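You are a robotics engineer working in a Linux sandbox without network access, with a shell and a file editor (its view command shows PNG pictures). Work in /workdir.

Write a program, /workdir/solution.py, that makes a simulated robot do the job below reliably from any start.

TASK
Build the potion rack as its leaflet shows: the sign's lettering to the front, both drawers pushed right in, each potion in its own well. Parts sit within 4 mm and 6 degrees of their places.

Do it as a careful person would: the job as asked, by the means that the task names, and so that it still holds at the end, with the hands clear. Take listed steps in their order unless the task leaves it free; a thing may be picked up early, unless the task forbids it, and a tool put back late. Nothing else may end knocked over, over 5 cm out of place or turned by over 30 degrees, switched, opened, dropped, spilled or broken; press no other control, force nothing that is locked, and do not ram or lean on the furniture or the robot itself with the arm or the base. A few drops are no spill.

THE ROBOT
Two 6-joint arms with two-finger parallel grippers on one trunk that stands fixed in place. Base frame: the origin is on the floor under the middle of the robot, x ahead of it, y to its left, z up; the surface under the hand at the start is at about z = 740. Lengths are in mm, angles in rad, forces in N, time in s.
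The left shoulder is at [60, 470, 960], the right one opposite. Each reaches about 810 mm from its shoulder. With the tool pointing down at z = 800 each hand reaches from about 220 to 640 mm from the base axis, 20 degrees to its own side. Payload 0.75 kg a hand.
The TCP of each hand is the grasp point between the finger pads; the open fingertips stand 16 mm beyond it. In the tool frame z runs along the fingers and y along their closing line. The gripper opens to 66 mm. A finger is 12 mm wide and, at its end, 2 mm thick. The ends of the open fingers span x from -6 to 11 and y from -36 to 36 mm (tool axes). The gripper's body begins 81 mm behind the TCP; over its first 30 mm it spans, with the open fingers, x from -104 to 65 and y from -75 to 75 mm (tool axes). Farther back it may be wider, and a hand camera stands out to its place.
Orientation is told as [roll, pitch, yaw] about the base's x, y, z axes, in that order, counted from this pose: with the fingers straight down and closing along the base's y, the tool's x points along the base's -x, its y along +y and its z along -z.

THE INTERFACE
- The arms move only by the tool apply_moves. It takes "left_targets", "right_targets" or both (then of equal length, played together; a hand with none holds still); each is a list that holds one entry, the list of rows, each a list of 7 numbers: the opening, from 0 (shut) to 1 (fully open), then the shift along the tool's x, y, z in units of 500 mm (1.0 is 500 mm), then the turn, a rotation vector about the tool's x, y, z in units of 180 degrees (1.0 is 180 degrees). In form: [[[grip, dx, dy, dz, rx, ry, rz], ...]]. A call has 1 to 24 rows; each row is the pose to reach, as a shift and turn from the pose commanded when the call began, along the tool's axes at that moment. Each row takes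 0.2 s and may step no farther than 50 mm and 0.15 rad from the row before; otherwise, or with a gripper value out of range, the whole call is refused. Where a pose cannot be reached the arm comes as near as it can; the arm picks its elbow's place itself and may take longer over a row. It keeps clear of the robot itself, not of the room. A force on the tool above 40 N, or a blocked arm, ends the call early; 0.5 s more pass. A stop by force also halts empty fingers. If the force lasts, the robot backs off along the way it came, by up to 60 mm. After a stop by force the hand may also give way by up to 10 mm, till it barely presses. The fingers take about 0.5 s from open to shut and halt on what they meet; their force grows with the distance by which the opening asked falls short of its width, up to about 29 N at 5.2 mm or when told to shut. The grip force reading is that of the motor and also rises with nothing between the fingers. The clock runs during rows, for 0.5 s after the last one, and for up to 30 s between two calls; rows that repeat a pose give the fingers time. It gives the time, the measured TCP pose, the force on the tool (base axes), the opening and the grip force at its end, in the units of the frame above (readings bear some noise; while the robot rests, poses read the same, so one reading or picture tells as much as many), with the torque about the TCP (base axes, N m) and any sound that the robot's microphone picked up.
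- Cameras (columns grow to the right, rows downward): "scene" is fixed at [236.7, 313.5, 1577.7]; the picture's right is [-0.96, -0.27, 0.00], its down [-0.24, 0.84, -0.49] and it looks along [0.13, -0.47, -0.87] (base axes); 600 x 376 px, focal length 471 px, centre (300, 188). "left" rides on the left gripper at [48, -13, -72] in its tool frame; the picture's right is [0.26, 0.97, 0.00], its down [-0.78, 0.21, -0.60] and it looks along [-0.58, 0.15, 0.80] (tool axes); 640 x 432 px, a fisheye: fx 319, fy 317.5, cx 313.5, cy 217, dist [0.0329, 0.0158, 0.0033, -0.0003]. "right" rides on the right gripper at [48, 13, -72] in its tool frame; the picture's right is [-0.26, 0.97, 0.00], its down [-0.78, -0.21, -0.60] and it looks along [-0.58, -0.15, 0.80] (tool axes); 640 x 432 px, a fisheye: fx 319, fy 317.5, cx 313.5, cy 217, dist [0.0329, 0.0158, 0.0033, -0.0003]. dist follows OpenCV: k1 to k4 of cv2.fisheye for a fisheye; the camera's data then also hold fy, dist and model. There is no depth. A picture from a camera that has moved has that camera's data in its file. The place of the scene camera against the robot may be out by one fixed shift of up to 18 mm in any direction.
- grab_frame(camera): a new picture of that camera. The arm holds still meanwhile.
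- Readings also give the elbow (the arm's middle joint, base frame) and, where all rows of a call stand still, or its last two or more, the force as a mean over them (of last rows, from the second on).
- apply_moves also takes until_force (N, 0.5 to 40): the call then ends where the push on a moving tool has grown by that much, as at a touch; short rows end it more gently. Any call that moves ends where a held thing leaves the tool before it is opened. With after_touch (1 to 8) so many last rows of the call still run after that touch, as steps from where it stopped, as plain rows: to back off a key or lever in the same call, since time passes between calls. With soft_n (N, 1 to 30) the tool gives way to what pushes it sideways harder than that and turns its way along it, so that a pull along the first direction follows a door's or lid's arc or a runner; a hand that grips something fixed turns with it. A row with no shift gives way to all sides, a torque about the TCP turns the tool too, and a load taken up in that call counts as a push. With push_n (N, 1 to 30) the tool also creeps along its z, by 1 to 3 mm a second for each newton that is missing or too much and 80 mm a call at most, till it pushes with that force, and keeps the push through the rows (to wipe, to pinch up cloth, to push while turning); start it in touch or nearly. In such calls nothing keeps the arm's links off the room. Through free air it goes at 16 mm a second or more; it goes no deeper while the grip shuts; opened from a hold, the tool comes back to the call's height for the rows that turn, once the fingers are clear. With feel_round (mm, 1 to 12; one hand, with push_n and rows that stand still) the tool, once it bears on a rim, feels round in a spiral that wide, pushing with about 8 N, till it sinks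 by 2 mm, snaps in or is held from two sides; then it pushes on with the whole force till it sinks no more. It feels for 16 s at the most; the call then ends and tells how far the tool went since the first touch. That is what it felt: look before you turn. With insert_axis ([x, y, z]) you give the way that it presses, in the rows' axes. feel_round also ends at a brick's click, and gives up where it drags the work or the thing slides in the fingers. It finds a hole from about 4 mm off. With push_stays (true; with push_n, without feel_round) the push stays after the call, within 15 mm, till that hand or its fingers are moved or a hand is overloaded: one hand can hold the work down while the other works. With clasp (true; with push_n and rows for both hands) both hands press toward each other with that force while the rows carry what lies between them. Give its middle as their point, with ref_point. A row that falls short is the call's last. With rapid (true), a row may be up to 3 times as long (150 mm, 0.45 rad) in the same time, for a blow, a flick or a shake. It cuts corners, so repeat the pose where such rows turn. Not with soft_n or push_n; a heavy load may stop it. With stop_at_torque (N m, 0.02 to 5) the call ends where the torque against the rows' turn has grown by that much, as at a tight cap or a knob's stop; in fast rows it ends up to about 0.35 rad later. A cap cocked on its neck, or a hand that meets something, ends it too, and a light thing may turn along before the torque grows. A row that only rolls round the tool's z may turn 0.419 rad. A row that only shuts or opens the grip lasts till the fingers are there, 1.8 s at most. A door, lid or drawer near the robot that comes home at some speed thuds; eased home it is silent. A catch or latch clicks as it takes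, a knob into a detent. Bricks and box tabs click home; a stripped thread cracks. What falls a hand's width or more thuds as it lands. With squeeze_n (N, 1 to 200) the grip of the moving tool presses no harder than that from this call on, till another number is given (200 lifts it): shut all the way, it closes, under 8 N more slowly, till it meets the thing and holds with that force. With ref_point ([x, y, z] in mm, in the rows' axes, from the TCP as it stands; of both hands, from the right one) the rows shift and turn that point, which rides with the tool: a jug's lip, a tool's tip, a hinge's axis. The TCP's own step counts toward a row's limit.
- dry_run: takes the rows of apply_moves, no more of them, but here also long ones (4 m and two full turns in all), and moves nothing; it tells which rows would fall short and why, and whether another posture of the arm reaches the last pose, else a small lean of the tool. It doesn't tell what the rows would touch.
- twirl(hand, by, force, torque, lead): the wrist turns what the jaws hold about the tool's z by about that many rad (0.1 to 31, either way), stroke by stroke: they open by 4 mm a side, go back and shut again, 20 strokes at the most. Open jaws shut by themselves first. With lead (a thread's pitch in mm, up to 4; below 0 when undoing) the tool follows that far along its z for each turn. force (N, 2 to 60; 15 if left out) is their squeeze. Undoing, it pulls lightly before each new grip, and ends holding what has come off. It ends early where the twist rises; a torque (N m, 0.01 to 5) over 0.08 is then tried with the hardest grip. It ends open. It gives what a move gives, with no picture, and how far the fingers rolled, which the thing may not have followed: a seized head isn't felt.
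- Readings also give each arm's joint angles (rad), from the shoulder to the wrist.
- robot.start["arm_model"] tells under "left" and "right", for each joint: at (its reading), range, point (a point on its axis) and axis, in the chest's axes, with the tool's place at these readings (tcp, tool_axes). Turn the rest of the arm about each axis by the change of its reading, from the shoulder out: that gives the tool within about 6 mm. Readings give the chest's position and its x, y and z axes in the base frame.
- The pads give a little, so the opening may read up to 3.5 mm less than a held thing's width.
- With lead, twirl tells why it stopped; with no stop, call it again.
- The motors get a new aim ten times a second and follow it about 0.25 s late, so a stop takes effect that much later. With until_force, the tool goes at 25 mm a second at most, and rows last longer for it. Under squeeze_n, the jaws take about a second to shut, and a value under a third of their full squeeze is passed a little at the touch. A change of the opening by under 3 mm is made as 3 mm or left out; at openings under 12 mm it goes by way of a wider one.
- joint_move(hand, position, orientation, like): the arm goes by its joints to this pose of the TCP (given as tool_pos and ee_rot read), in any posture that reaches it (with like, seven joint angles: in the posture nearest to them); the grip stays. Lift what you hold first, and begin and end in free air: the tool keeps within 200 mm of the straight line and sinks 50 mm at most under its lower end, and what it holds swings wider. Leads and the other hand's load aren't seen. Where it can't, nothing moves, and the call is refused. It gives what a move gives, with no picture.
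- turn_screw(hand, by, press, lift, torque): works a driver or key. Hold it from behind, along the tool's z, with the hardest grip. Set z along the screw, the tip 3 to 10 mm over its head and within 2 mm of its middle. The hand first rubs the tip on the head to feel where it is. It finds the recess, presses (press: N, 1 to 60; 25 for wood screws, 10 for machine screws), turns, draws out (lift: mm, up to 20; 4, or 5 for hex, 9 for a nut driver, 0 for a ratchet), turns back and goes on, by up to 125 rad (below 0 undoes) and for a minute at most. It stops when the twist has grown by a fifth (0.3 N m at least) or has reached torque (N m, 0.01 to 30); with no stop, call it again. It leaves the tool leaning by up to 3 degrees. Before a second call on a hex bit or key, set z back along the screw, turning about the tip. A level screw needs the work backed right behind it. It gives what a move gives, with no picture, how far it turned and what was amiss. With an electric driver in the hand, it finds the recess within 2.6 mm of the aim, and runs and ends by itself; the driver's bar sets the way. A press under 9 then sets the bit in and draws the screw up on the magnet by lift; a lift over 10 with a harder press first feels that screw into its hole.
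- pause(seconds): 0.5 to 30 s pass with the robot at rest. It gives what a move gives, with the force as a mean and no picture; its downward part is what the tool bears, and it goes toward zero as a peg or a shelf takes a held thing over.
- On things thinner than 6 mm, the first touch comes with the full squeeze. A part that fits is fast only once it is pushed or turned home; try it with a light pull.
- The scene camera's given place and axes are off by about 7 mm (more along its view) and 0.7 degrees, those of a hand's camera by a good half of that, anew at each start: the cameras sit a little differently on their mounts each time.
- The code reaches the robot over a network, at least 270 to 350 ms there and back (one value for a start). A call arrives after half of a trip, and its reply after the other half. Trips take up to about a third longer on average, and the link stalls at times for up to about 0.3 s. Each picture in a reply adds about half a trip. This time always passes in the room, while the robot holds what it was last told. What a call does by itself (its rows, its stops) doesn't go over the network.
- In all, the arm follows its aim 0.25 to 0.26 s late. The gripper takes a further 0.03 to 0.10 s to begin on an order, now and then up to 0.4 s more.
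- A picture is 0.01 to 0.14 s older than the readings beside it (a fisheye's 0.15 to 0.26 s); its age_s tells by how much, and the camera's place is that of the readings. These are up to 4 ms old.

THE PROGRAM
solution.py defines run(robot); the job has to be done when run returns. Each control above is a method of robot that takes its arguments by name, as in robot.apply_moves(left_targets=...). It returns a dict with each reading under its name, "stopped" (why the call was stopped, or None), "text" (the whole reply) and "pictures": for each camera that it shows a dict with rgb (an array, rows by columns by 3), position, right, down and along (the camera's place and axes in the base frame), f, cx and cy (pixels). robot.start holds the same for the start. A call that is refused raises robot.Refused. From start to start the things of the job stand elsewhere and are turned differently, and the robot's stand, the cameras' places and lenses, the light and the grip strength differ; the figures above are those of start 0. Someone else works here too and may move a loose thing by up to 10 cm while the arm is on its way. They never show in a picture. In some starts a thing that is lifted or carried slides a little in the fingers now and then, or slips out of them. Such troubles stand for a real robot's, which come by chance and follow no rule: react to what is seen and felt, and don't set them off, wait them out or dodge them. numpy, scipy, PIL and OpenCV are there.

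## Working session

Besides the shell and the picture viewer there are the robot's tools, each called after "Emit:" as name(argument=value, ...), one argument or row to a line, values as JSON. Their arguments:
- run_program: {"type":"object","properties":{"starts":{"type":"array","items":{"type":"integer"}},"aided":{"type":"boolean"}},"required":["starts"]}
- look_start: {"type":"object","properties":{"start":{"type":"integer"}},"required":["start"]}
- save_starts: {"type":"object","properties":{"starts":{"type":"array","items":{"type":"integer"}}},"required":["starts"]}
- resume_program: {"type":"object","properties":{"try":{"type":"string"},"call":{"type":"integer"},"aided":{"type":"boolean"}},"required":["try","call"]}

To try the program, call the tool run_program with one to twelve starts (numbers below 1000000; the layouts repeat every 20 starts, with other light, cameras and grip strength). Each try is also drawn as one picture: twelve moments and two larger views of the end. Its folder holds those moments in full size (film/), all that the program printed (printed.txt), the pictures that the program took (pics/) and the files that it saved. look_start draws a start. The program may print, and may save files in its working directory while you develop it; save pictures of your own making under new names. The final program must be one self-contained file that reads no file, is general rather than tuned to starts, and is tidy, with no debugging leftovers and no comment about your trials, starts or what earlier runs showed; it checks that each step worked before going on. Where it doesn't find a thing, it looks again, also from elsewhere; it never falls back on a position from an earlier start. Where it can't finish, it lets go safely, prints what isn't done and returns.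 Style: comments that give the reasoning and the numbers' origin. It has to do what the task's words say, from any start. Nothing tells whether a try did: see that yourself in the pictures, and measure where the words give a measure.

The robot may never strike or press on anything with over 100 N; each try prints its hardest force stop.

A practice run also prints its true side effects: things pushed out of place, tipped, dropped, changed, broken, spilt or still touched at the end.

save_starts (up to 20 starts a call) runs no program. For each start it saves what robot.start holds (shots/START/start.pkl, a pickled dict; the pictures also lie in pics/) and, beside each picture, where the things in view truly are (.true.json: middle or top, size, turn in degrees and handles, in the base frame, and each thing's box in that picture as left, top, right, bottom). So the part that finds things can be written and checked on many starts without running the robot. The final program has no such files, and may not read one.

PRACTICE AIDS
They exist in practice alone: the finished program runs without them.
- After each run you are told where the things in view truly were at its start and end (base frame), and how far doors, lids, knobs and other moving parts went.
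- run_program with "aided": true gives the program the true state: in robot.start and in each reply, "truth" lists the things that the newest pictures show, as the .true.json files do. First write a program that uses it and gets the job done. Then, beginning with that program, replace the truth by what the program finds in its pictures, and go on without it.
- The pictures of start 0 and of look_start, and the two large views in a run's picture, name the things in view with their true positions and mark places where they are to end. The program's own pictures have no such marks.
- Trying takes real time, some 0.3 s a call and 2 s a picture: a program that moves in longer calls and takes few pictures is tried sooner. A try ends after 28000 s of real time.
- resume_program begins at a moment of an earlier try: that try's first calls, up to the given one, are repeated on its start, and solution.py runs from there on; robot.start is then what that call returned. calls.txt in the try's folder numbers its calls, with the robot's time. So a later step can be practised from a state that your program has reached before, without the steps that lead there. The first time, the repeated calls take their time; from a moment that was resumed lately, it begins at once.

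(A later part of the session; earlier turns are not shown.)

```bash
cd /workdir && awk '/seat lower tread/{f=1} f' runs/059_start548/log.txt | cut -c1-230 | head -90
```

```text
[178] seat lower tread R 1.8 p[ 0 20 9] z[-0 4 -9] cam[ 0 -9 -4] str491 pivot[0. 0. 0.] entry[-2.  -1.3 12.6  0.  -7.   0. ]
   look181 r marks=71,0.97 hand[-0.2  0.5 -1.1  0.2 -0.1  0.1] tread=74,0.86 w=41.5 slid[0.7 0.5] at[-31.5  -0.6  88.9   0.3  -7.   -0. ] err[-0.4 -0.6  0.9]
   look183 r marks=103,0.99 hand[ 0.2  0.1  0.   0.1 -0.  -0.1] tread=68,0.96 w=41.5 slid[0.7 0.5] at[-30.9  -2.6  72.5  -0.1  -7.1  -0.2] err[-0.7 -0.5  0.5]
      lean187 cmd[-2.  -1.3 12.6  0.  -7.   0. ] now[-3.1 -0.6 12.2  0.2 -6.9 -0.1] F[ 0.4 -0.5 10. ] depth 0.4
    sweep (array([0., 1., 0.]), 4.3235294117647065, np.float64(4.0)) [-3.1 -0.6 12.2  0.2 -6.9 -0.1]
      lean188 cmd[-2.   0.7 12.2  0.  -7.   0. ] now[-3.1 -0.6 12.2  0.1 -7.  -0.1] F[-1.8 -1.1  9.2] depth 0.4
      lean189 cmd[-2.   2.7 12.2  0.  -7.   0. ] now[-3.2  0.7 12.2 -0.1 -7.1 -0.2] F[-2.6 -3.6  8.4] depth 0.4
      lean190 cmd[-2.   4.7 12.2  0.  -7.   0. ] now[-2.8  1.4 12.5 -0.1 -7.1 -0.2] F[-2.1 -2.2  8. ] depth 0.1
      lean191 cmd[-2.   6.7 12.2  0.  -7.   0. ] now[-2.6  3.2 12.2 -0.1 -7.2 -0.3] F[-4.3 -5.1  9.8] depth 0.4
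      lean192 cmd[-2.   8.7 12.2  0.  -7.   0. ] now[-3.   2.7  6.5 -0.6 -6.8 -0.5] F[-0.3 -2.3  2.9] depth 6.1
    sweep (array([1., 0., 0.]), 1.5, np.float64(4.0)) [-3.   2.7  6.5 -0.6 -6.8 -0.5]
      lean193 cmd[-2.   5.6  6.5  0.  -7.   0. ] now[-2.9  3.5  6.1 -0.3 -6.8 -0.3] F[-0.1 -1.6  8.7] depth 6.5
   look194 r marks=104,0.78 hand[ 0.1 -0.3 -0.4 -0.  -0.   0. ] tread=68,0.96 w=41.4 slid[1.4 3.4] at[-31.4   3.2  63.9  -4.1  -6.8  -0.3] err[-0.2 -1.3  0.8] side:30,0.28
      lean195 cmd[-2.   5.6  6.5  0.  -2.5  0. ] now[-2.8  3.1  5.2 -0.1 -2.6 -0.6] F[-2.5 -4.3  6.9] depth 7.4
      lean196 cmd[ 0.   0.   1.2  0.  -2.5  0. ] now[-2.4  3.3  4.8  0.4 -2.3 -0.4] F[-3.4 -1.5 12.2] depth 7.8
   look197 r marks=105,0.77 hand[-0.1 -0.3 -0.5  0.  -0.   0. ] tread=73,0.87 w=41.5 slid[2.5 8.7] at[-31.    4.1  63.3  -4.9  -2.3  -0.5] err[-0.3 -1.3  0.3] side:32,0.28
      lean198 cmd[ 2.   0.   3.3  1.5 -2.5  0. ] now[-1.5  3.   3.7  1.6 -1.9  0. ] F[-1.1 -0.2 11.6] depth 8.9
      lean199 cmd[ 2.   0.   1.2  1.5 -2.5  0. ] now[-1.1  3.   3.6  1.7 -2.   0. ] F[-1.4 -0.8 12.2] depth 9.0
      lean200 cmd[-2.   0.   1.2 -1.5 -2.5  0. ] now[-1.   0.9  3.8 -0.9 -2.5 -0.8] F[ 0.6  0.5 15.2] depth 8.8
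      lean201 cmd[ 0.   0.   1.2  0.  -2.5  0. ] now[-0.6  1.9  3.2  0.2 -2.3 -0.6] F[-0.2  0.3 11. ] depth 9.4
      lean202 cmd[ 0.   2.   1.2  0.  -1.   0. ] now[-0.4  1.7  2.8  0.3 -1.1 -0.5] F[-2.7 -2.7 11.7] depth 9.8
      lean203 cmd[ 0.  -2.   1.2  0.  -4.   0. ] now[-0.1  0.8  2.6  0.5 -3.6 -0.4] F[ 2.7  2.9 13.8] depth 10.0
      lean204 cmd[ 0.   0.   1.2  0.  -2.5  0. ] now[-0.5  0.1  2.6  0.4 -2.6 -0.6] F[-1.4 -1.1  9.7] depth 10.0
   look205 r marks=96,0.97 hand[ 0.2  0.1 -0.2 -0.1 -0.1 -0. ] tread=74,0.99 w=41.5 slid[ 4.6 14.5] at[-29.7   0.4  63.   -5.2  -0.6  -0.4] err[-0.8 -0.9  1. ]
[206] !!     seating lower tread -> False [-0.6 -1.7 27.8 -5.8 -0.4 -0.6]
   look208 r marks=64,0.79 hand[ 0.3 -0.6 -0.7  0.2 -0.   0.1] tread=93,0.99 w=41.5 slid[ 4.5 14.4] at[-30.6   0.7  87.9   0.1  -6.9  -0.1] err[-0.5 -2.3  0.9] side:19,0.27
[208] !! the tread has slid in the fingers
== checkpoint 208
   look211 r marks=68,0.76 hand[ 0.3  1.   0.1  0.1 -0.  -0.1] tread=98,0.95 w=41.5 slid[0.  0.1] at[-67.5   0.8  85.1   0.1  -6.9   0. ] err[-1.3 -1.2  1.1] side:17,0.06
[211] hand_over tread [291.9 -50.8 884.9] L 0.3 p[ 0 35 9] z[-4 -7 -7] cam[-3 7 -6] str515
   look214 r marks=24,1.00 hand[ 0.3 -0.4 -0.3  0.1 -0.1 -0.2] tread=75,0.85 w=41.6 slid[ 3.9 19.2] at[-186.5   69.6  130.3   35.8  -81.   142. ] err[-1.8  1.6  1.4]
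   look216 l marks=407,0.61 hand[ 0.2  0.7  0.6 -0.2  0.   0.2] tread=41,0.77 at[-185.    68.1  128.4   38.   -78.5  144. ] err[1.  1.3 0.7] side:115,0.03 DOUBT:side
[216] !! the side isn't where it was
== checkpoint 216
   look218 r marks=23,0.96 hand[ 0.1  0.  -0.1  0.  -0.  -0.1] tread=72,0.78 w=41.6 slid[ 4.9 18.4] at[-186.2   67.8  130.1   37.8  -81.7  140.5] err[-0.3  0.8  2.1] DOUBT:side
[218] find_missing ['side']
   look222 l marks=394,0.99 hand[-0.3  0.5 -0.5  0.2 -0.1 -0. ]
   look224 l marks=432,0.99 hand[-0.8  0.5  0.4 -0.  -0.1  0.1]
   seek side (True, 170) False  6s
   look226 l marks=471,0.97 hand[-0.1  0.3 -0.3 -0.2 -0.1 -0. ]
   seek side (True, 170) False  10s
   look228 l marks=368,0.99 hand[-0.6  0.1  0.1  0.1  0.1  0.1]
   seek side (True, 1000) False  24s
   look230 l marks=318,0.99 hand[-0.7  0.3  0.3 -0.   0.2 -0.1]
   seek side (True, 1000) False  34s
   look232 l marks=388,0.98 hand[-0.7  0.9 -0.3 -0.1 -0.2 -0. ]
   seek side (True, 1000) False  28s
   look236 l marks=350,0.99 hand[-0.3 -0.1  0.3 -0.  -0.   0.1]
   seek side (True, 1000) True [ -71.5 -395.    -5.   -53.1   89.3  -90.9] err[ 0.2 -3.8  0. ] 41s
   seek side (True, 35) True [ -71.1 -396.4   -6.   -53.2   89.2  -91. ] err[ 0.6 -5.2 -0.9] 31s
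[236] seat lower tread R 1.6 p[ 0 21 4] z[-0 3 -9] cam[-0 -9 -3] str503 pivot[0. 0. 0.] entry[-2.  -1.3 12.6  0.  -7.   0. ]
   look242 r marks=71,0.98 hand[-0.5 -0.7 -1.   0.1 -0.  -0.1] tread=82,0.83 w=41.4 slid[1.5 1.3] at[ -6.  -10.6 113.    2.9 -10.   -1.5] err[0.7 0.  1.9]
   SHORT ['right hand out of reach, approached as far as the arm can: row 4 (row 4: the arm would meet the other arm; short by 8.0 mm and 0.017 rad)']
[243] !! the right arm doesn't reach
== checkpoint 243
   SHORT ['left hand out of reach, approached as far as the arm can: row 1 (row 1: the arm would meet the other arm; short by 31.0 mm and 0.035 rad)']
[244] !! the left arm doesn't reach
== checkpoint 244
   SHORT ['left hand out of reach, approached as far as the arm can: row 1 (row 1: the arm would meet the other arm; short by 38.0 mm and 0.052 rad)']
[245] !! the left arm doesn't reach
== checkpoint 245
   SHORT ['left hand out of reach, approached as far as the arm can: row 1 (row 1: the arm would meet the other arm; short by 38.0 mm and 0.052 rad)']
[246] !! the left arm doesn't reach
== checkpoint 246
   SHORT ['left hand out of reach, approached as far as the arm can: row 1 (row 1: the arm would meet the other arm; short by 38.0 mm and 0.052 rad)']
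[247] !! the left arm doesn't reach
== checkpoint 247
   SHORT ['left hand out of reach, approached as far as the arm can: row 1 (row 1: the arm would meet the other arm; short by 38.0 mm and 0.052 rad)']
[248] !! the left arm doesn't reach
== checkpoint 248
   SHORT ['left hand out of reach, approached as far as the arm can: row 1 (row 1: the arm would meet the other arm; short by 39.0 mm and 0.052 rad)']
[249] !! the left arm doesn't reach
== checkpoint 249
   SHORT ['left hand out of reach, approached as far as the arm can: row 1 (row 1: the arm would meet the other arm; short by 38.0 mm and 0.052 rad)']
[250] !! the left arm doesn't reach
== checkpoint 250
   SHORT ['left hand out of reach, approached as far as the arm can: row 1 (row 1: the arm would meet the other arm; short by 38.0 mm and 0.052 rad)']
[251] !! the left arm doesn't reach
== checkpoint 251
   SHORT ['left hand out of reach, approached as far as the arm can: row 1 (row 1: the arm would meet the other arm; short by 38.0 mm and 0.052 rad)']
[252] !! the left arm doesn't reach
== checkpoint 252
   SHORT ['left hand out of reach, approached as far as the arm can: row 1 (row 1: the arm would meet the other arm; short by 38.0 mm and 0.052 rad)']
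[253] !! the left arm doesn't reach
== checkpoint 253
   SHORT ['left hand out of reach, approached as far as the arm can: row 1 (row 1: the arm would meet the other arm; short by 39.0 mm and 0.052 rad)']
[254] !! the left arm doesn't reach
== checkpoint 254
   SHORT ['left hand out of reach, approached as far as the arm can: row 1 (row 1: the arm would meet the other arm; short by 38.0 mm and 0.052 rad)']
[255] !! the left arm doesn't reach
```

View /workdir/runs/059_start548/film.png

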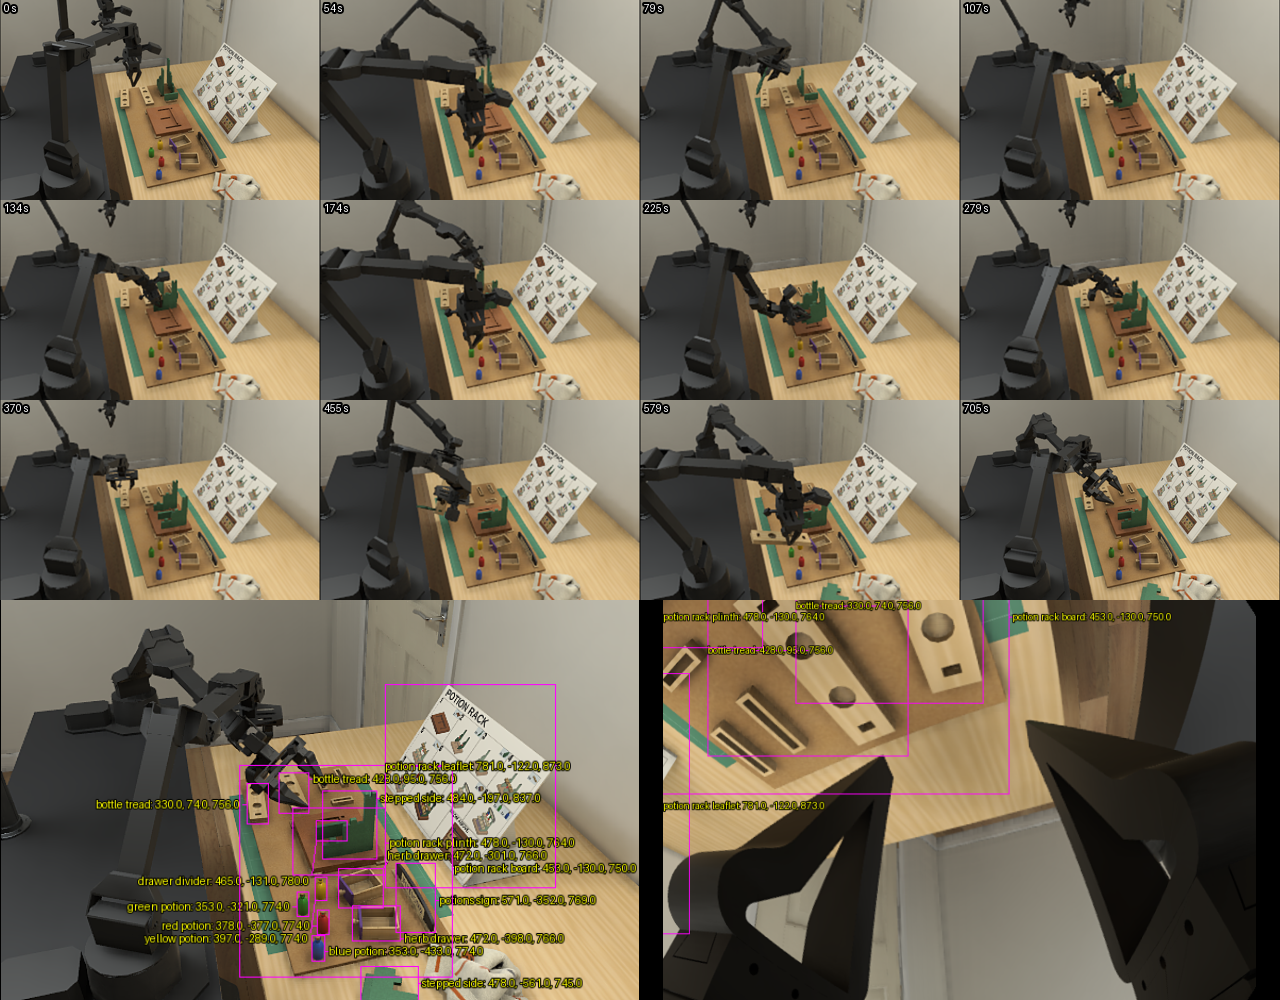

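```bash
cd /workdir && ls && wc -l src/*.py
```

```text
exp
pics
py
runs
shots
solution.py
src
start0
tmp
tools
   162 src/a_geom.py
   254 src/b_shapes.py
   389 src/c_vision.py
   213 src/d_arm.py
   210 src/e_bench.py
   233 src/f_plan.py
   302 src/g_route.py
   116 src/h_places.py
   228 src/i_act.py
   226 src/j_find.py
   163 src/k_seat.py
   214 src/l_stock.py
   205 src/m_job.py
  2915 total
```

```bash
cd /workdir && cat src/m_job.py
```

```text
from l_stock import *

# ----------------------------------------------------------------------------
# The job
# ----------------------------------------------------------------------------


def departure(part, place):
    """How far a part's middle is from its place (mm) and by how much it is turned (degrees).

    What the rack itself rules out is the pictures' error, of up to 3 mm, and doesn't count: no part sinks below
    its place, none is down in its opening and yet to one side, and a drawer in its bay can only be too far out.
    """
    relative = inv(place.plinth.pose @ place.local) @ part.pose
    off = apply(relative, part.shape.middle) - part.shape.middle
    if in_bay(part, place):
        return max(-off[0], 0), 0.0
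    distance = np.linalg.norm(off - np.clip(off, -3, (3, 3, 0)))
    if part.kind == "potion":
        # It either stands straight or wedges at over 10 degrees, so its hard-to-see tilt is given 2 degrees.
        return distance, np.arccos(min(relative[2, 2], 1)) / DEG - 2
    return distance, min(apart(twin, relative)[1] for twin in symmetries_of(part.name))


def sits(part, place):
    """Well inside the task's 4 mm and 6 degrees, which leaves room for the pictures' error."""
    return not part.doubtful and max(np.divide(departure(part, place), (2.8, 4.5))) < 1


def in_bay(part, place):
    """Up to 56 mm out, a drawer is still between the walls, so it can't be this near to its bay and not in it."""
    off = apply(inv(place.pose) @ part.pose, part.shape.middle) - part.shape.middle
    is_near = (np.abs(off + 23 * EX) < (33, 10, 12)).all() and apart(place.pose, part.pose)[1] < 18
    return part.kind == "drawer" and is_near


def measure(bench, part, place, views):
    """Measures a part in the rack without taking for granted that it sits: a wedged one looks much the same.

    Gives the number of its edge points that are in view.
    """
    middle = shift(*part.shape.middle)
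    doubt, strays = spread(2, 2, middle), spread(2.5, 5, middle)
    if in_bay(part, place):  # it can only slide; left free, the fit would sink its shaded edges out of sight
        part.local = place.pose @ shift(-departure(part, place)[0])
        doubt = strays = spread((3, 1, 0.3), (0.3, 0.3, 1))
    count, share = refit(part, views, bench.things, doubt, strays, 7)
    # In plain view, a plate has over nine tenths of its edge points, and the other parts have seven tenths.
    part.doubtful = count >= 20 and share < (0.8 if count >= 70 and part.kind not in STANDS_ALONE else THERE)
    part.lay(part.pose, 1, 1)
    return count


def look_at_rack(bench, arms, target, side):
    """A view from the front and from one side, as a list that is empty if no hand gets there."""
    arm = go_to_see(bench, arms, target, (1, 0.6 * side, -1), 240)
    return [bench.look(arm)] if arm else []


def sits_from_two_sides(bench, part, place):
    views, arm = [bench.last_view], min(bench.arms, key=lambda arm: apart(arm.hand.pose, place.pose)[0])
    views += look_at_rack(bench, [arm], apply(part.pose, part.shape.middle), arm.kinematics.hand_sign)
    measure(bench, part, place, views)
    return sits(part, place)


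def settle_in(part, place):
    """From now on the part counts as built in."""
    part.relabel(min(symmetries_of(part.name), key=lambda twin: apart(part.pose @ twin, place.pose)[1]))
    place.part, part.place = part, place
    part.keep_to_place()


def in_the_way(bench, part, place):
    """The other loose parts that lie in a place or in the way into it."""
    passing = [place.pose @ step for step in (*place.ways[0].steps, np.eye(4))]
    return [other for other in bench.parts if other is not part and not other.place
            and min(gap(part.shape, where, other.shape, other.pose) for where in passing) < 3]


def take_anyhow(bench, parts):
    """Picks up one of these parts, to be laid aside or passed on, or else drags one clear. False if neither works."""
    if any(gap(part.shape, shift(60) @ part.pose, bench.leaflet.shape, bench.leaflet.pose) < FAR for part in parts):
        find_leaflet(bench)
    for part in parts:
        if hold := next(iter(pickups(bench, part, part.pose)), None) or awkward_pickup(bench, part, part.pose):
            pick_up(bench, part, hold)
            has_slid(hold.arm)
            return True
    return any(drag_clear(bench, part) for part in parts)


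def follow(bench, route, part, place):
    arm = route.first.arm
    if not arm.held:
        pick_up(bench, part, route.first)
        if has_slid(arm):
            return
    if route.seat:
        seat(bench, part, route.seat, place)
    elif route.taker:
        hand_over(bench, part, arm, route.taker, route.meeting)
    else:
        put_down(bench, arm, route.spot)


def advance(bench, places):
    """Takes the next step toward filling one of these open places."""
    holder = next((arm for arm in bench.arms if arm.held), None)
    loose = [holder.held] if holder else [part for part in bench.parts if not part.place]
    pairs = [(part, place) for place in places for part in loose if part.name == place.name]
    for part, place in pairs * (not holder):
        if max(np.divide(departure(part, place), (8, 12))) < 1 and sits_from_two_sides(bench, part, place):
            return settle_in(part, place)
        if part.doubtful:
            raise Mishap(f"the {part.name} doesn't look right")
        if in_bay(part, place):
            return push_drawer(bench, part, place)
    # A part that has been taken before comes first: it may lie awkwardly, and what is built next could shut it in.
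    for group in ([pair for pair in pairs if (pair[0].origin is None) == untouched] for untouched in (False, True)):
        blockers = {pair: in_the_way(bench, *pair) for pair in group}
        options = [(route, *pair) for pair in group if not blockers[pair] and (route := plan_route(bench, *pair))]
        if options:
            return follow(bench, *min(options, key=lambda option: option[0].flaw))
        if holder:
            return lay_aside(bench, holder)
        if take_anyhow(bench, dict.fromkeys(sum(blockers.values(), []) + [part for part, _ in group])):
            return
    neighbours = [other for other in loose if other.kind in STANDS_ALONE and other.name != places[0].name
                  and any(gap(part.shape, part.pose, other.shape, other.pose) < FAR for part, _ in pairs)]
    if not take_anyhow(bench, neighbours):
        for part, _ in pairs:
            part.doubtful = True  # it may not lie quite as it seems
        bench.in_vain(f"no hand can get at the {places[0].name}")


def inspect(bench, steps):
    """Measures what has been built afresh, from two sides. Gives the places whose parts don't sit.

    They count as open again, unless they bear other parts.
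    """
    middle, faulty = apply(bench.plinth.pose, (-10, 0, 80)), []
    views = look_at_rack(bench, bench.arms, middle, 1) + look_at_rack(bench, bench.arms, middle, -1)
    built = [place for step in steps for place in step if place.part]
    if any(place.name == "tread" for place in built):
        # Little shows now of the plates that it lies on, but it can't sit unless they do.
        built = [place for place in built if place.name not in ("side", "divider")]
    for place in built:
        part, before = place.part, place.part.pose
        # Under 50 edge points are too few to overrule the earlier check.
        if measure(bench, part, place, views) >= 50 and not sits(part, place):
            faulty.append(place)
            if not any(place in other.supports for other in built):
                part.leave_place()
                continue
        part.local, part.doubtful = before, False
        part.keep_to_place()
    return faulty


def build(bench, steps):
    """Works through the leaflet's steps. After a mishap it takes stock and goes on from what it finds."""
    turns = collections.Counter()
    find_missing(bench, find_rack(bench))
    while True:
        places = tuple(next(filter(None, ([place for place in step if not place.part] for step in steps)), []))
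        # A part takes up to five turns of this loop. If it takes many more, the fault may lie in the rack.
        turns[places] += 1
        if turns[places] > (35 if places else 5):
            raise Stuck("too many tries")
        try:
            take_stock(bench)
            if places and turns[places] % 9:
                advance(bench, places)
            elif not (faulty := inspect(bench, steps)) and not places:
                return
            elif not places and all(place.part for place in faulty):
                raise Stuck("not seen to sit: " + ", ".join(place.title for place in faulty))
        except Mishap as mishap:
            print(mishap)


def withdraw(bench):
    """Sets down whatever is still held, if possible where it was taken from, and takes the hands away."""
    for arm in bench.arms:
        for action in (lambda: get_clear(bench, arm), lambda: arm.held and put_down(bench, arm, arm.held.origin),
                       lambda: arm.held and lower_to_touch(arm), lambda: park(bench, arm)):
            try:
                action()
            except Mishap as mishap:
                print(mishap)


def run(robot):
    bench = Bench(robot)
    steps = leaflet_steps(bench.plinth)
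    try:
        build(bench, steps)
        print("the rack is built")
    except (Stuck, Mishap) as reason:
        print("giving up:", reason)
        for place in itertools.chain(*steps):
            if not place.part:
                print("not in place:", place.title)
    withdraw(bench)
```

```bash
cd /workdir && cat src/k_seat.py
```

```text
from j_find import *

# ----------------------------------------------------------------------------
# Feeling a part into its place
# ----------------------------------------------------------------------------


class Seating:
    """One attempt along one way. command is the displacement that the arm is told, which a touch keeps it from."""

    PUSH = 2.5  # N: enough to stay in touch, too little to twist a part in the fingers
    DRAG = 4.0  # N: above the friction of that push, well under the 10 N that shift the board

    def __init__(self, bench, arm, place, way):
        self.bench, self.arm, self.part, self.place, self.way = bench, arm, arm.held, place, way
        self.command = way.entry.copy()

    def tool(self, displacement):
        return self.place.pose @ self.way.displaced(displacement) @ inv(self.part.local)

    @property
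    def displacement(self):
        return self.way.displacement(inv(self.place.pose) @ self.part.pose)

    def depth(self, displacement):
        return (displacement - self.way.entry)[:3] @ self.way.inward

    def lean(self, command, push=PUSH, rows=2):
        commands = np.linspace(self.command, command, rows + 1)[1:]
        self.arm.play([self.arm.error.joints_for(self.tool(step)) for step in commands],
                      force=push and push * self.way.inward)
        self.command = command

    def land(self):
        for mm in 20, 6:
            self.arm.move(self.tool(self.way.before(mm)), 10)
            sight(self.bench, self.arm, self.part)
            if has_slid(self.arm):
                raise Mishap(f"the {self.part.name} has slid in the fingers")
        self.arm.settle(self.tool(self.way.before(5)), 0.9, 0.4, 3)
        self.arm.play(self.arm.line(self.tool(self.way.entry), 2))
        self.lean(self.way.entry)

    def sweep(self, direction, goal, deep_enough):
        """Drags the part until it is there, has dropped in or is blocked, and then eases off to a light lean."""
        inward, most = self.way.inward, 2 + self.DRAG * self.arm.give(direction)
        while True:
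            now = self.displacement
            lead = (self.command - now)[:3] @ direction
            step = inward * max(self.depth(now) - self.depth(self.command), 0)
            if self.depth(now) > deep_enough or now[:3] @ direction > goal or lead > most:
                self.command = self.command + np.concatenate([step - direction * max(lead - most / 3, 0), np.zeros(3)])
                return
            self.lean(self.command + np.concatenate([step + direction * np.clip(most / 4, 1, 2), np.zeros(3)]))

    def swing_in(self, depth):
        """With the pivot hanging this deep, draws the part to the end of its slot and straightens it there."""
        way = self.way
        self.command = self.displacement
        self.command[2] = way.entry[2] - depth
        while (self.command - self.displacement)[:3] @ way.swing < 2.5 and self.displacement[:3] @ way.swing < 3:
            self.lean(self.command + np.concatenate([1.5 * way.swing, np.zeros(3)]), None)
        self.lean(np.concatenate([self.command[:3], way.end[3:]]), None, rows=8)

    def sink(self, push, rocking=np.zeros(6)):
        """Follows the part in. The command is never more than 4 mm ahead, or the part would turn in the fingers."""
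        way = self.way
        while True:
            before = self.depth(self.displacement)
            rest = max(self.depth(way.end) - before - 4, 0)
            self.lean(way.end + rocking - np.concatenate([way.inward * rest, np.zeros(3)]), push)
            if rest == 0 or self.depth(self.displacement) < before + 1:
                return

    def press_home(self):
        """Straightens the part while it still leans on the walls, then pushes, and rocks it if it binds."""
        way = self.way
        self.lean(np.concatenate([self.command[:3], way.end[3:]]), rows=5)
        self.sink(self.PUSH)
        # Along the view, the pictures can be out by 3 mm. So a part that won't budge is given ever more, up to
        # where it is still safe to let go; a view from the side then tells whether it sits.
        for push, near_enough in (3, 1.5), (5, 2.5), (8, 3.5), (None, 4.5):
            sight(self.bench, self.arm, self.part)
            left = way.end - self.displacement
            if left[:3] @ way.inward < near_enough and np.abs(left[3:5]).max() < 4:
                return True
            twisted = apart(self.arm.grasp.tool, inv(self.part.local))[1] > 10
            if not push or twisted or self.depth(self.displacement) < 2:
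                return False
            for across in np.delete(np.eye(3), np.abs(way.inward).argmax(), axis=0):
                for sign in 1, -1, 0:
                    self.sink(push, sign * np.concatenate([2 * across, 1.5 * across]))

    def back_out(self):
        now, self.arm.trim[:] = self.displacement, 0
        self.arm.move(self.tool(now - np.concatenate([self.way.inward * (self.depth(now) + 18), np.zeros(3)])), 6)

    def run(self):
        self.land()
        # The arm's give makes the first touch read 2 mm deep. Any more means that the part is held higher than seen.
        excess = np.clip(self.depth(self.displacement) - 2, 0, 3)
        for direction, goal, deep_enough in self.way.sweeps:
            self.sweep(direction, goal, deep_enough + excess)
        self.lean(self.command)
        sight(self.bench, self.arm, self.part)
        if self.depth(self.displacement) > 3:
            if self.way.swing is not None:
                self.swing_in(5.5 + excess / 2)
            if self.press_home():
                self.lean(self.displacement, 1)
                return True
        self.back_out()
        return False


def seat(bench, part, hold, place):
    """Fits the held part in and lets go. The retries take turns among the ways that need the same posture."""
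    arm = hold.arm
    part.relabel(inv(hold.twin))
    arm.grasp = Grasp(hold.twin @ hold.grasp.tool, hold.grasp.width, hold.grasp.flaw, hold.grasp.seating_flaw)
    ways = [hold.way] + [way for way in place.ways
                         if way is not hold.way and np.linalg.norm((way.entry - hold.way.entry)[3:]) < 7]
    travel(bench, arm, Seating(bench, arm, place, hold.way).tool(hold.way.before(20)))
    for way in itertools.islice(itertools.cycle(ways), 4):
        if Seating(bench, arm, place, way).run():
            let_go(arm)
            # Its place guides it sideways. How deep it has gone and how it leans is for the picture to tell.
            guide = np.where(np.abs(way.inward), 2, place.play[:3] / 2 + 0.2)
            part.put(place.pose @ shift(*way.end[:3]), None, spread(guide, (1.5, 1.5, 0.5 if way.inward[2] else 1.5)))
            sight(bench, arm, part)
            return
    part.failures.update([(arm, hold.grasp), (arm, hold.way)])
    raise Mishap(f"the {place.title} didn't go in")


def push_drawer(bench, drawer, place):
    """Pushes a drawer that stands in its bay right in, with the shut fingertips on its knob."""
    knob, options, obstacles = apply(place.pose, (-42.5, 0, 18)), [], bench.obstacles(drawer)
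    way_left = max((inv(drawer.pose) @ place.pose)[0, 3], 0)
    for arm, tilt, yaw, flip in itertools.product(bench.arms, (20, 32, 45), (-40, -20, 0, 20, 40), (0, 180)):
        tool = shift(*knob) @ turn(EZ, yaw) @ turn(EY, -tilt) @ pose(axes=FINGERS_DOWN) @ turn(EZ, flip)
        corner = np.array([4.4 + 5 * np.sign(tool[0, 0]), 0, 16])  # the one of the fingertips' corners that leads
        tools = np.array([shift(-back) @ tool @ shift(*-corner) for back in (-2, way_left / 2, way_left + 12)])
        flaw = posture_flaw(arm, tools).max() + abs(yaw) / 50 + apart(arm.hand.pose, tool)[0] / 200
        if flaw < np.inf:
            flaw += crowding(arm, 0, tools, obstacles) + crowding(arm, PEEP, tools[2:], obstacles)
            options.append((flaw, arm, tools))
    flaw, arm, tools = cheapest(options, (np.inf, None, None))
    if flaw == np.inf:
        raise Mishap(f"no hand can reach the {place.title}'s knob")
    park(bench, bench.other(arm))
    arm.opening = PEEP
    travel(bench, arm, tools[2])
    sight(bench, arm, drawer)
    arm.grip(0)
    arm.settle(drawer.pose @ shift(-7) @ inv(place.pose) @ tools[0])
    postures = arm.line(tools[0], 3)
    arm.play(postures)
    arm.play(postures[-1:] * 2, force=3 * place.pose[:3, 0])
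    drawer.lay(place.pose, 3, 1)
    arm.move(shift(-30) @ tools[0], 10)
    arm.grip(PEEP)
    sight(bench, arm, drawer)
```

```bash
cd /workdir && cat src/i_act.py
```

```text
from h_places import *

# ----------------------------------------------------------------------------
# Taking a part, passing it on and setting it down
# ----------------------------------------------------------------------------


def travel(bench, arm, tool):
    """Brings the hand to a true pose along a path that clears everything."""
    arm.resync()
    path = plan_path(bench, arm, arm.error.joints_for(tool))
    if path is None:
        raise NoWay(f"no free path for the {arm.name} arm")
    arm.trim[:] = 0
    arm.play(path)


def park(bench, arm):
    """High and off to its own side, out of the other arm's way."""
    parked = pose(arm.kinematics.shoulder + (250, -20 * arm.kinematics.hand_sign, 60), FINGERS_DOWN)
    if apart(arm.hand.pose, parked)[0] > 60:
        travel(bench, arm, parked)


def viewpoint(bench, arm, target, direction, distance):
    """The rating and the tool's pose for a view of the target from about that direction and distance."""
    random = np.random.default_rng(0)
    strays = random.normal(0, 0.25, (60, 3)) * np.linspace(0, 1.5, 60)[:, None]
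    directions = unit(unit(np.asarray(direction, float)) + strays)
    cameras = []
    for along in directions:
        right = unit(np.cross(along, (0.1, 1, 0)))
        camera = pose(target - along * distance, np.column_stack([right, np.cross(along, right), along]))
        cameras += [camera @ turn(EZ, roll) for roll in range(0, 360, 20)]
    # The fingers fill the lower half of the picture, so the target is put 15 degrees above the middle.
    tools = np.array(cameras) @ turn(EX, -15) @ inv(arm.camera.local)
    flaws = posture_flaw(arm, tools) + 10 * (1 - np.array(cameras)[:, :3, 2] @ directions[0])
    for k in np.argsort(flaws)[:40]:
        if flaws[k] < np.inf and room_at(bench, arm, arm.error.joints_for(tools[k])) > 22:
            return flaws[k], tools[k]
    return np.inf, None


def go_to_see(bench, arms, target, direction, distance=320):
    """Brings the best placed of these hands to a view of the target. Gives that arm, or None if none can."""
    arms = [arm for arm in arms if not arm.held] or arms
    try:
        if len(arms) == 1:
            park(bench, bench.other(arms[0]))  # it may stand just where this one would look from
        _, tool, arm = cheapest([(*viewpoint(bench, arm, target, direction, distance), arm) for arm in arms])
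        if tool is None:
            return None
        park(bench, bench.other(arm))
        arm.opening = 0 if arm.held else OPENING
        travel(bench, arm, tool)
    except NoWay:
        return None
    return arm


def sight(bench, arm, part):
    bench.look(arm, part)
    if bench.astray:
        raise Mishap(f"the {arm.name} hand's camera doesn't see the rack where it was")
    for other in bench.parts:
        if other.doubtful and (other is part or other.place):
            raise Mishap(f"the {other.name} isn't where it was")


def close_on(bench, part, hold):
    """Comes at the part along the fingers, checking its place twice on the way, and shuts them on it."""
    arm, grasp = hold.arm, hold.grasp

    def tool(back):
        return part.pose @ hold.twin @ grasp.tool @ hold.skew @ shift(z=-back)

    arm.opening = grasp.wide
    part.failures[arm, grasp] += 1  # until it has worked
    planned = tool(0)
    travel(bench, arm, tool(STAND_OFF))
    for _ in range(2):
        sight(bench, arm, part)
        moved_off = max(np.divide(apart(planned, tool(0)), (8, 8))) > 1
        if part.parent is None and (moved_off or any(other.doubtful for other in bench.parts)):
            raise Mishap(f"things have moved, so the grasp of the {part.name} has to be planned anew")
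        if part.support[0] < 10:
            raise Mishap(f"the {arm.name} hand's camera can't see the {part.name}")
        arm.settle(tool(NEAR_OFF), 1.5, 1.0, 3)
    arm.move(tool(0), 8)
    if apart(arm.hand.pose, tool(0))[0] < 6:
        arm.settle(tool(0), 1.5, 1.0, 2)
        arm.grip(0)
    if not grasp.fits(arm.width):
        arm.grip(min(arm.width + 6, grasp.wide))
        arm.move(arm.hand.pose @ shift(z=-STAND_OFF), 10)
        raise Mishap(f"the fingers missed the {part.name}")
    part.failures[arm, grasp] -= 1


def hold_fast(part, hold):
    """The pads square the part up. What the hand missed its aim by in their plane remains."""
    arm, pinch = hold.arm, hold.grasp.tool @ shift(*PINCH)
    arm.held, arm.grasp = part, hold.grasp
    missed = to_twist(inv(part.pose @ hold.twin @ pinch) @ arm.hand.pose @ shift(*PINCH)) * (1, 0, 1, 0, 1, 0)
    part.attach(arm.hand, pinch @ from_twist(missed) @ shift(*-PINCH), PINCH)
    part.leave_place()


def has_slid(arm):
    """Whether the part has left its grasp by more than the plan's clearances allow. If so, notes the real grasp."""
    grasp, real = arm.grasp, inv(arm.held.local)
    if max(np.divide(apart(grasp.tool, real), (4, 5))) < 1:
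        return False
    arm.grasp = Grasp(real, grasp.width, grasp.flaw, grasp.seating_flaw)
    return True


def let_go(arm):
    """Opens the fingers a little and draws them back the way they came."""
    part, where = arm.held, arm.held.pose
    arm.held = None
    if part.parent is arm.hand:
        part.lay(where, 1.5, 2)
    arm.grip(arm.grasp.loose)
    arm.move(arm.hand.pose @ shift(z=-STAND_OFF), 10)


def pick_up(bench, part, hold):
    arm = hold.arm
    park(bench, bench.other(arm))
    close_on(bench, part, hold)
    part.origin = part.pose @ hold.twin
    hold_fast(part, hold)
    arm.move(shift(z=LIFT) @ arm.hand.pose, 8)
    sight(bench, arm, part)


def hand_over(bench, part, giver, taker, meeting):
    travel(bench, giver, meeting @ inv(part.local))
    sight(bench, giver, part)
    part.doubt = part.doubt + spread(3, 1, shift(*part.shape.middle))  # the two hands' errors differ by about so much
    close_on(bench, part, taker)
    hold_fast(part, taker)
    let_go(giver)
    sight(bench, taker.arm, part)
    park(bench, giver)


def put_down(bench, arm, spot):
    part = arm.held
    travel(bench, arm, shift(z=LIFT) @ spot @ inv(part.local))
    sight(bench, arm, part)
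    arm.move(shift(z=6) @ spot @ inv(part.local), 10)
    postures = arm.line(spot @ inv(part.local), 2)
    arm.play(postures)
    arm.play(postures[-1:], force=-2 * EZ)
    let_go(arm)
    part.lay(shift(z=spot[2, 3] - part.pose[2, 3]) @ part.pose, 2, 3)
    sight(bench, arm, part)


def lay_aside(bench, arm):
    """Sets a held part down at a free spot, upright or else flat; if its grasp allows neither, where it came from."""
    part = arm.held
    flat = sorted(RESTS, key=lambda rest: np.ptp(apply(rest, part.shape.corners)[:, 2]))[:2]
    for rest in RESTS[:part.kind in STANDS_ALONE] + flat:
        for spot in itertools.islice(free_spots(bench, part, rest), 60):
            for hold in pickups(bench, part, spot, [(arm, arm.grasp)]):
                return put_down(bench, arm, spot @ hold.twin)
    travel(bench, arm, shift(z=LIFT) @ part.origin @ inv(part.local))
    lower_to_touch(arm)
    part.doubtful = True


def plinth_in_picture(bench, arm):
    """The pixels of the plinth's corners in a new picture of that hand."""
    view = bench.view(arm)
    fit = bench.fit(arm, view)
    pixels = view.pixels(apply(bench.plinth.pose, bench.plinth.shape.corners))
    fit.restore(fit.priors)
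    return pixels


def drag_clear(bench, part):
    """Drags a part that no grasp gets at into the open, by the shut fingertips on its top. False if there's no way.

    A part that snags takes the board along, so the other hand looks at that after every centimetre.
    """
    arm, tool, drag = plan_drag(bench, part)
    if arm is None:
        return False
    far_side = arm.kinematics.hand_sign * EY
    watcher = go_to_see(bench, [bench.other(arm)], apply(bench.plinth.pose, 90 * far_side + 30 * EZ),
                        0.4 * EX - 0.7 * far_side - EZ, 380)
    if watcher:
        bench.look(watcher)
    else:
        park(bench, bench.other(arm))
    arm.opening, planned = PEEP, part.pose
    travel(bench, arm, shift(z=STAND_OFF) @ tool)
    sight(bench, arm, part)
    arm.grip(0)
    tool = shift(*(part.pose - planned)[:3, 3]) @ tool
    arm.settle(shift(z=8) @ tool, 1.5, 1.0, 3)
    arm.play(arm.line(tool, 3))
    # The shoulder's friction lightens the push on a way outward, and adds to it on a way inward.
    push = -(6 + 3 * unit(drag) @ unit((tool[:3, 3] - arm.kinematics.shoulder) * (1, 1, 0))) * EZ
    arm.play([arm.q] * 3, force=push)
    at_rest = watcher and plinth_in_picture(bench, watcher)
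    postures, snagged = arm.line(shift(*drag + 20 * unit(drag)) @ tool, 3.3), False  # the hand lags by up to 2 cm
    while postures and not snagged and (arm.hand.pose - tool)[:3, 3] @ drag < drag @ drag:
        arm.play(postures[:3], force=push)
        postures = postures[3:]
        snagged = bool(watcher) and np.abs(plinth_in_picture(bench, watcher) - at_rest).max() > 3  # about 4 mm
    part.drags.append((apply(part.pose, part.shape.middle), drag, 10 + snagged * np.linalg.norm(drag)))
    part.lay(shift(*(arm.hand.pose - tool)[:2, 3]) @ part.pose, 8, 8)
    part.doubtful, bench.astray = True, snagged or not watcher
    arm.move(shift(z=STAND_OFF) @ arm.hand.pose, 10)
    return True


def lower_to_touch(arm):
    """Lowers a held part, however it sits in the fingers, until it bears on something, and lets go."""
    try:
        arm.move(shift(z=BOARD_LEVEL - arm.hand.pose[2, 3]) @ arm.hand.pose, 4, until_force=8)
    except Mishap:
        pass  # that was the touch
    let_go(arm)
```

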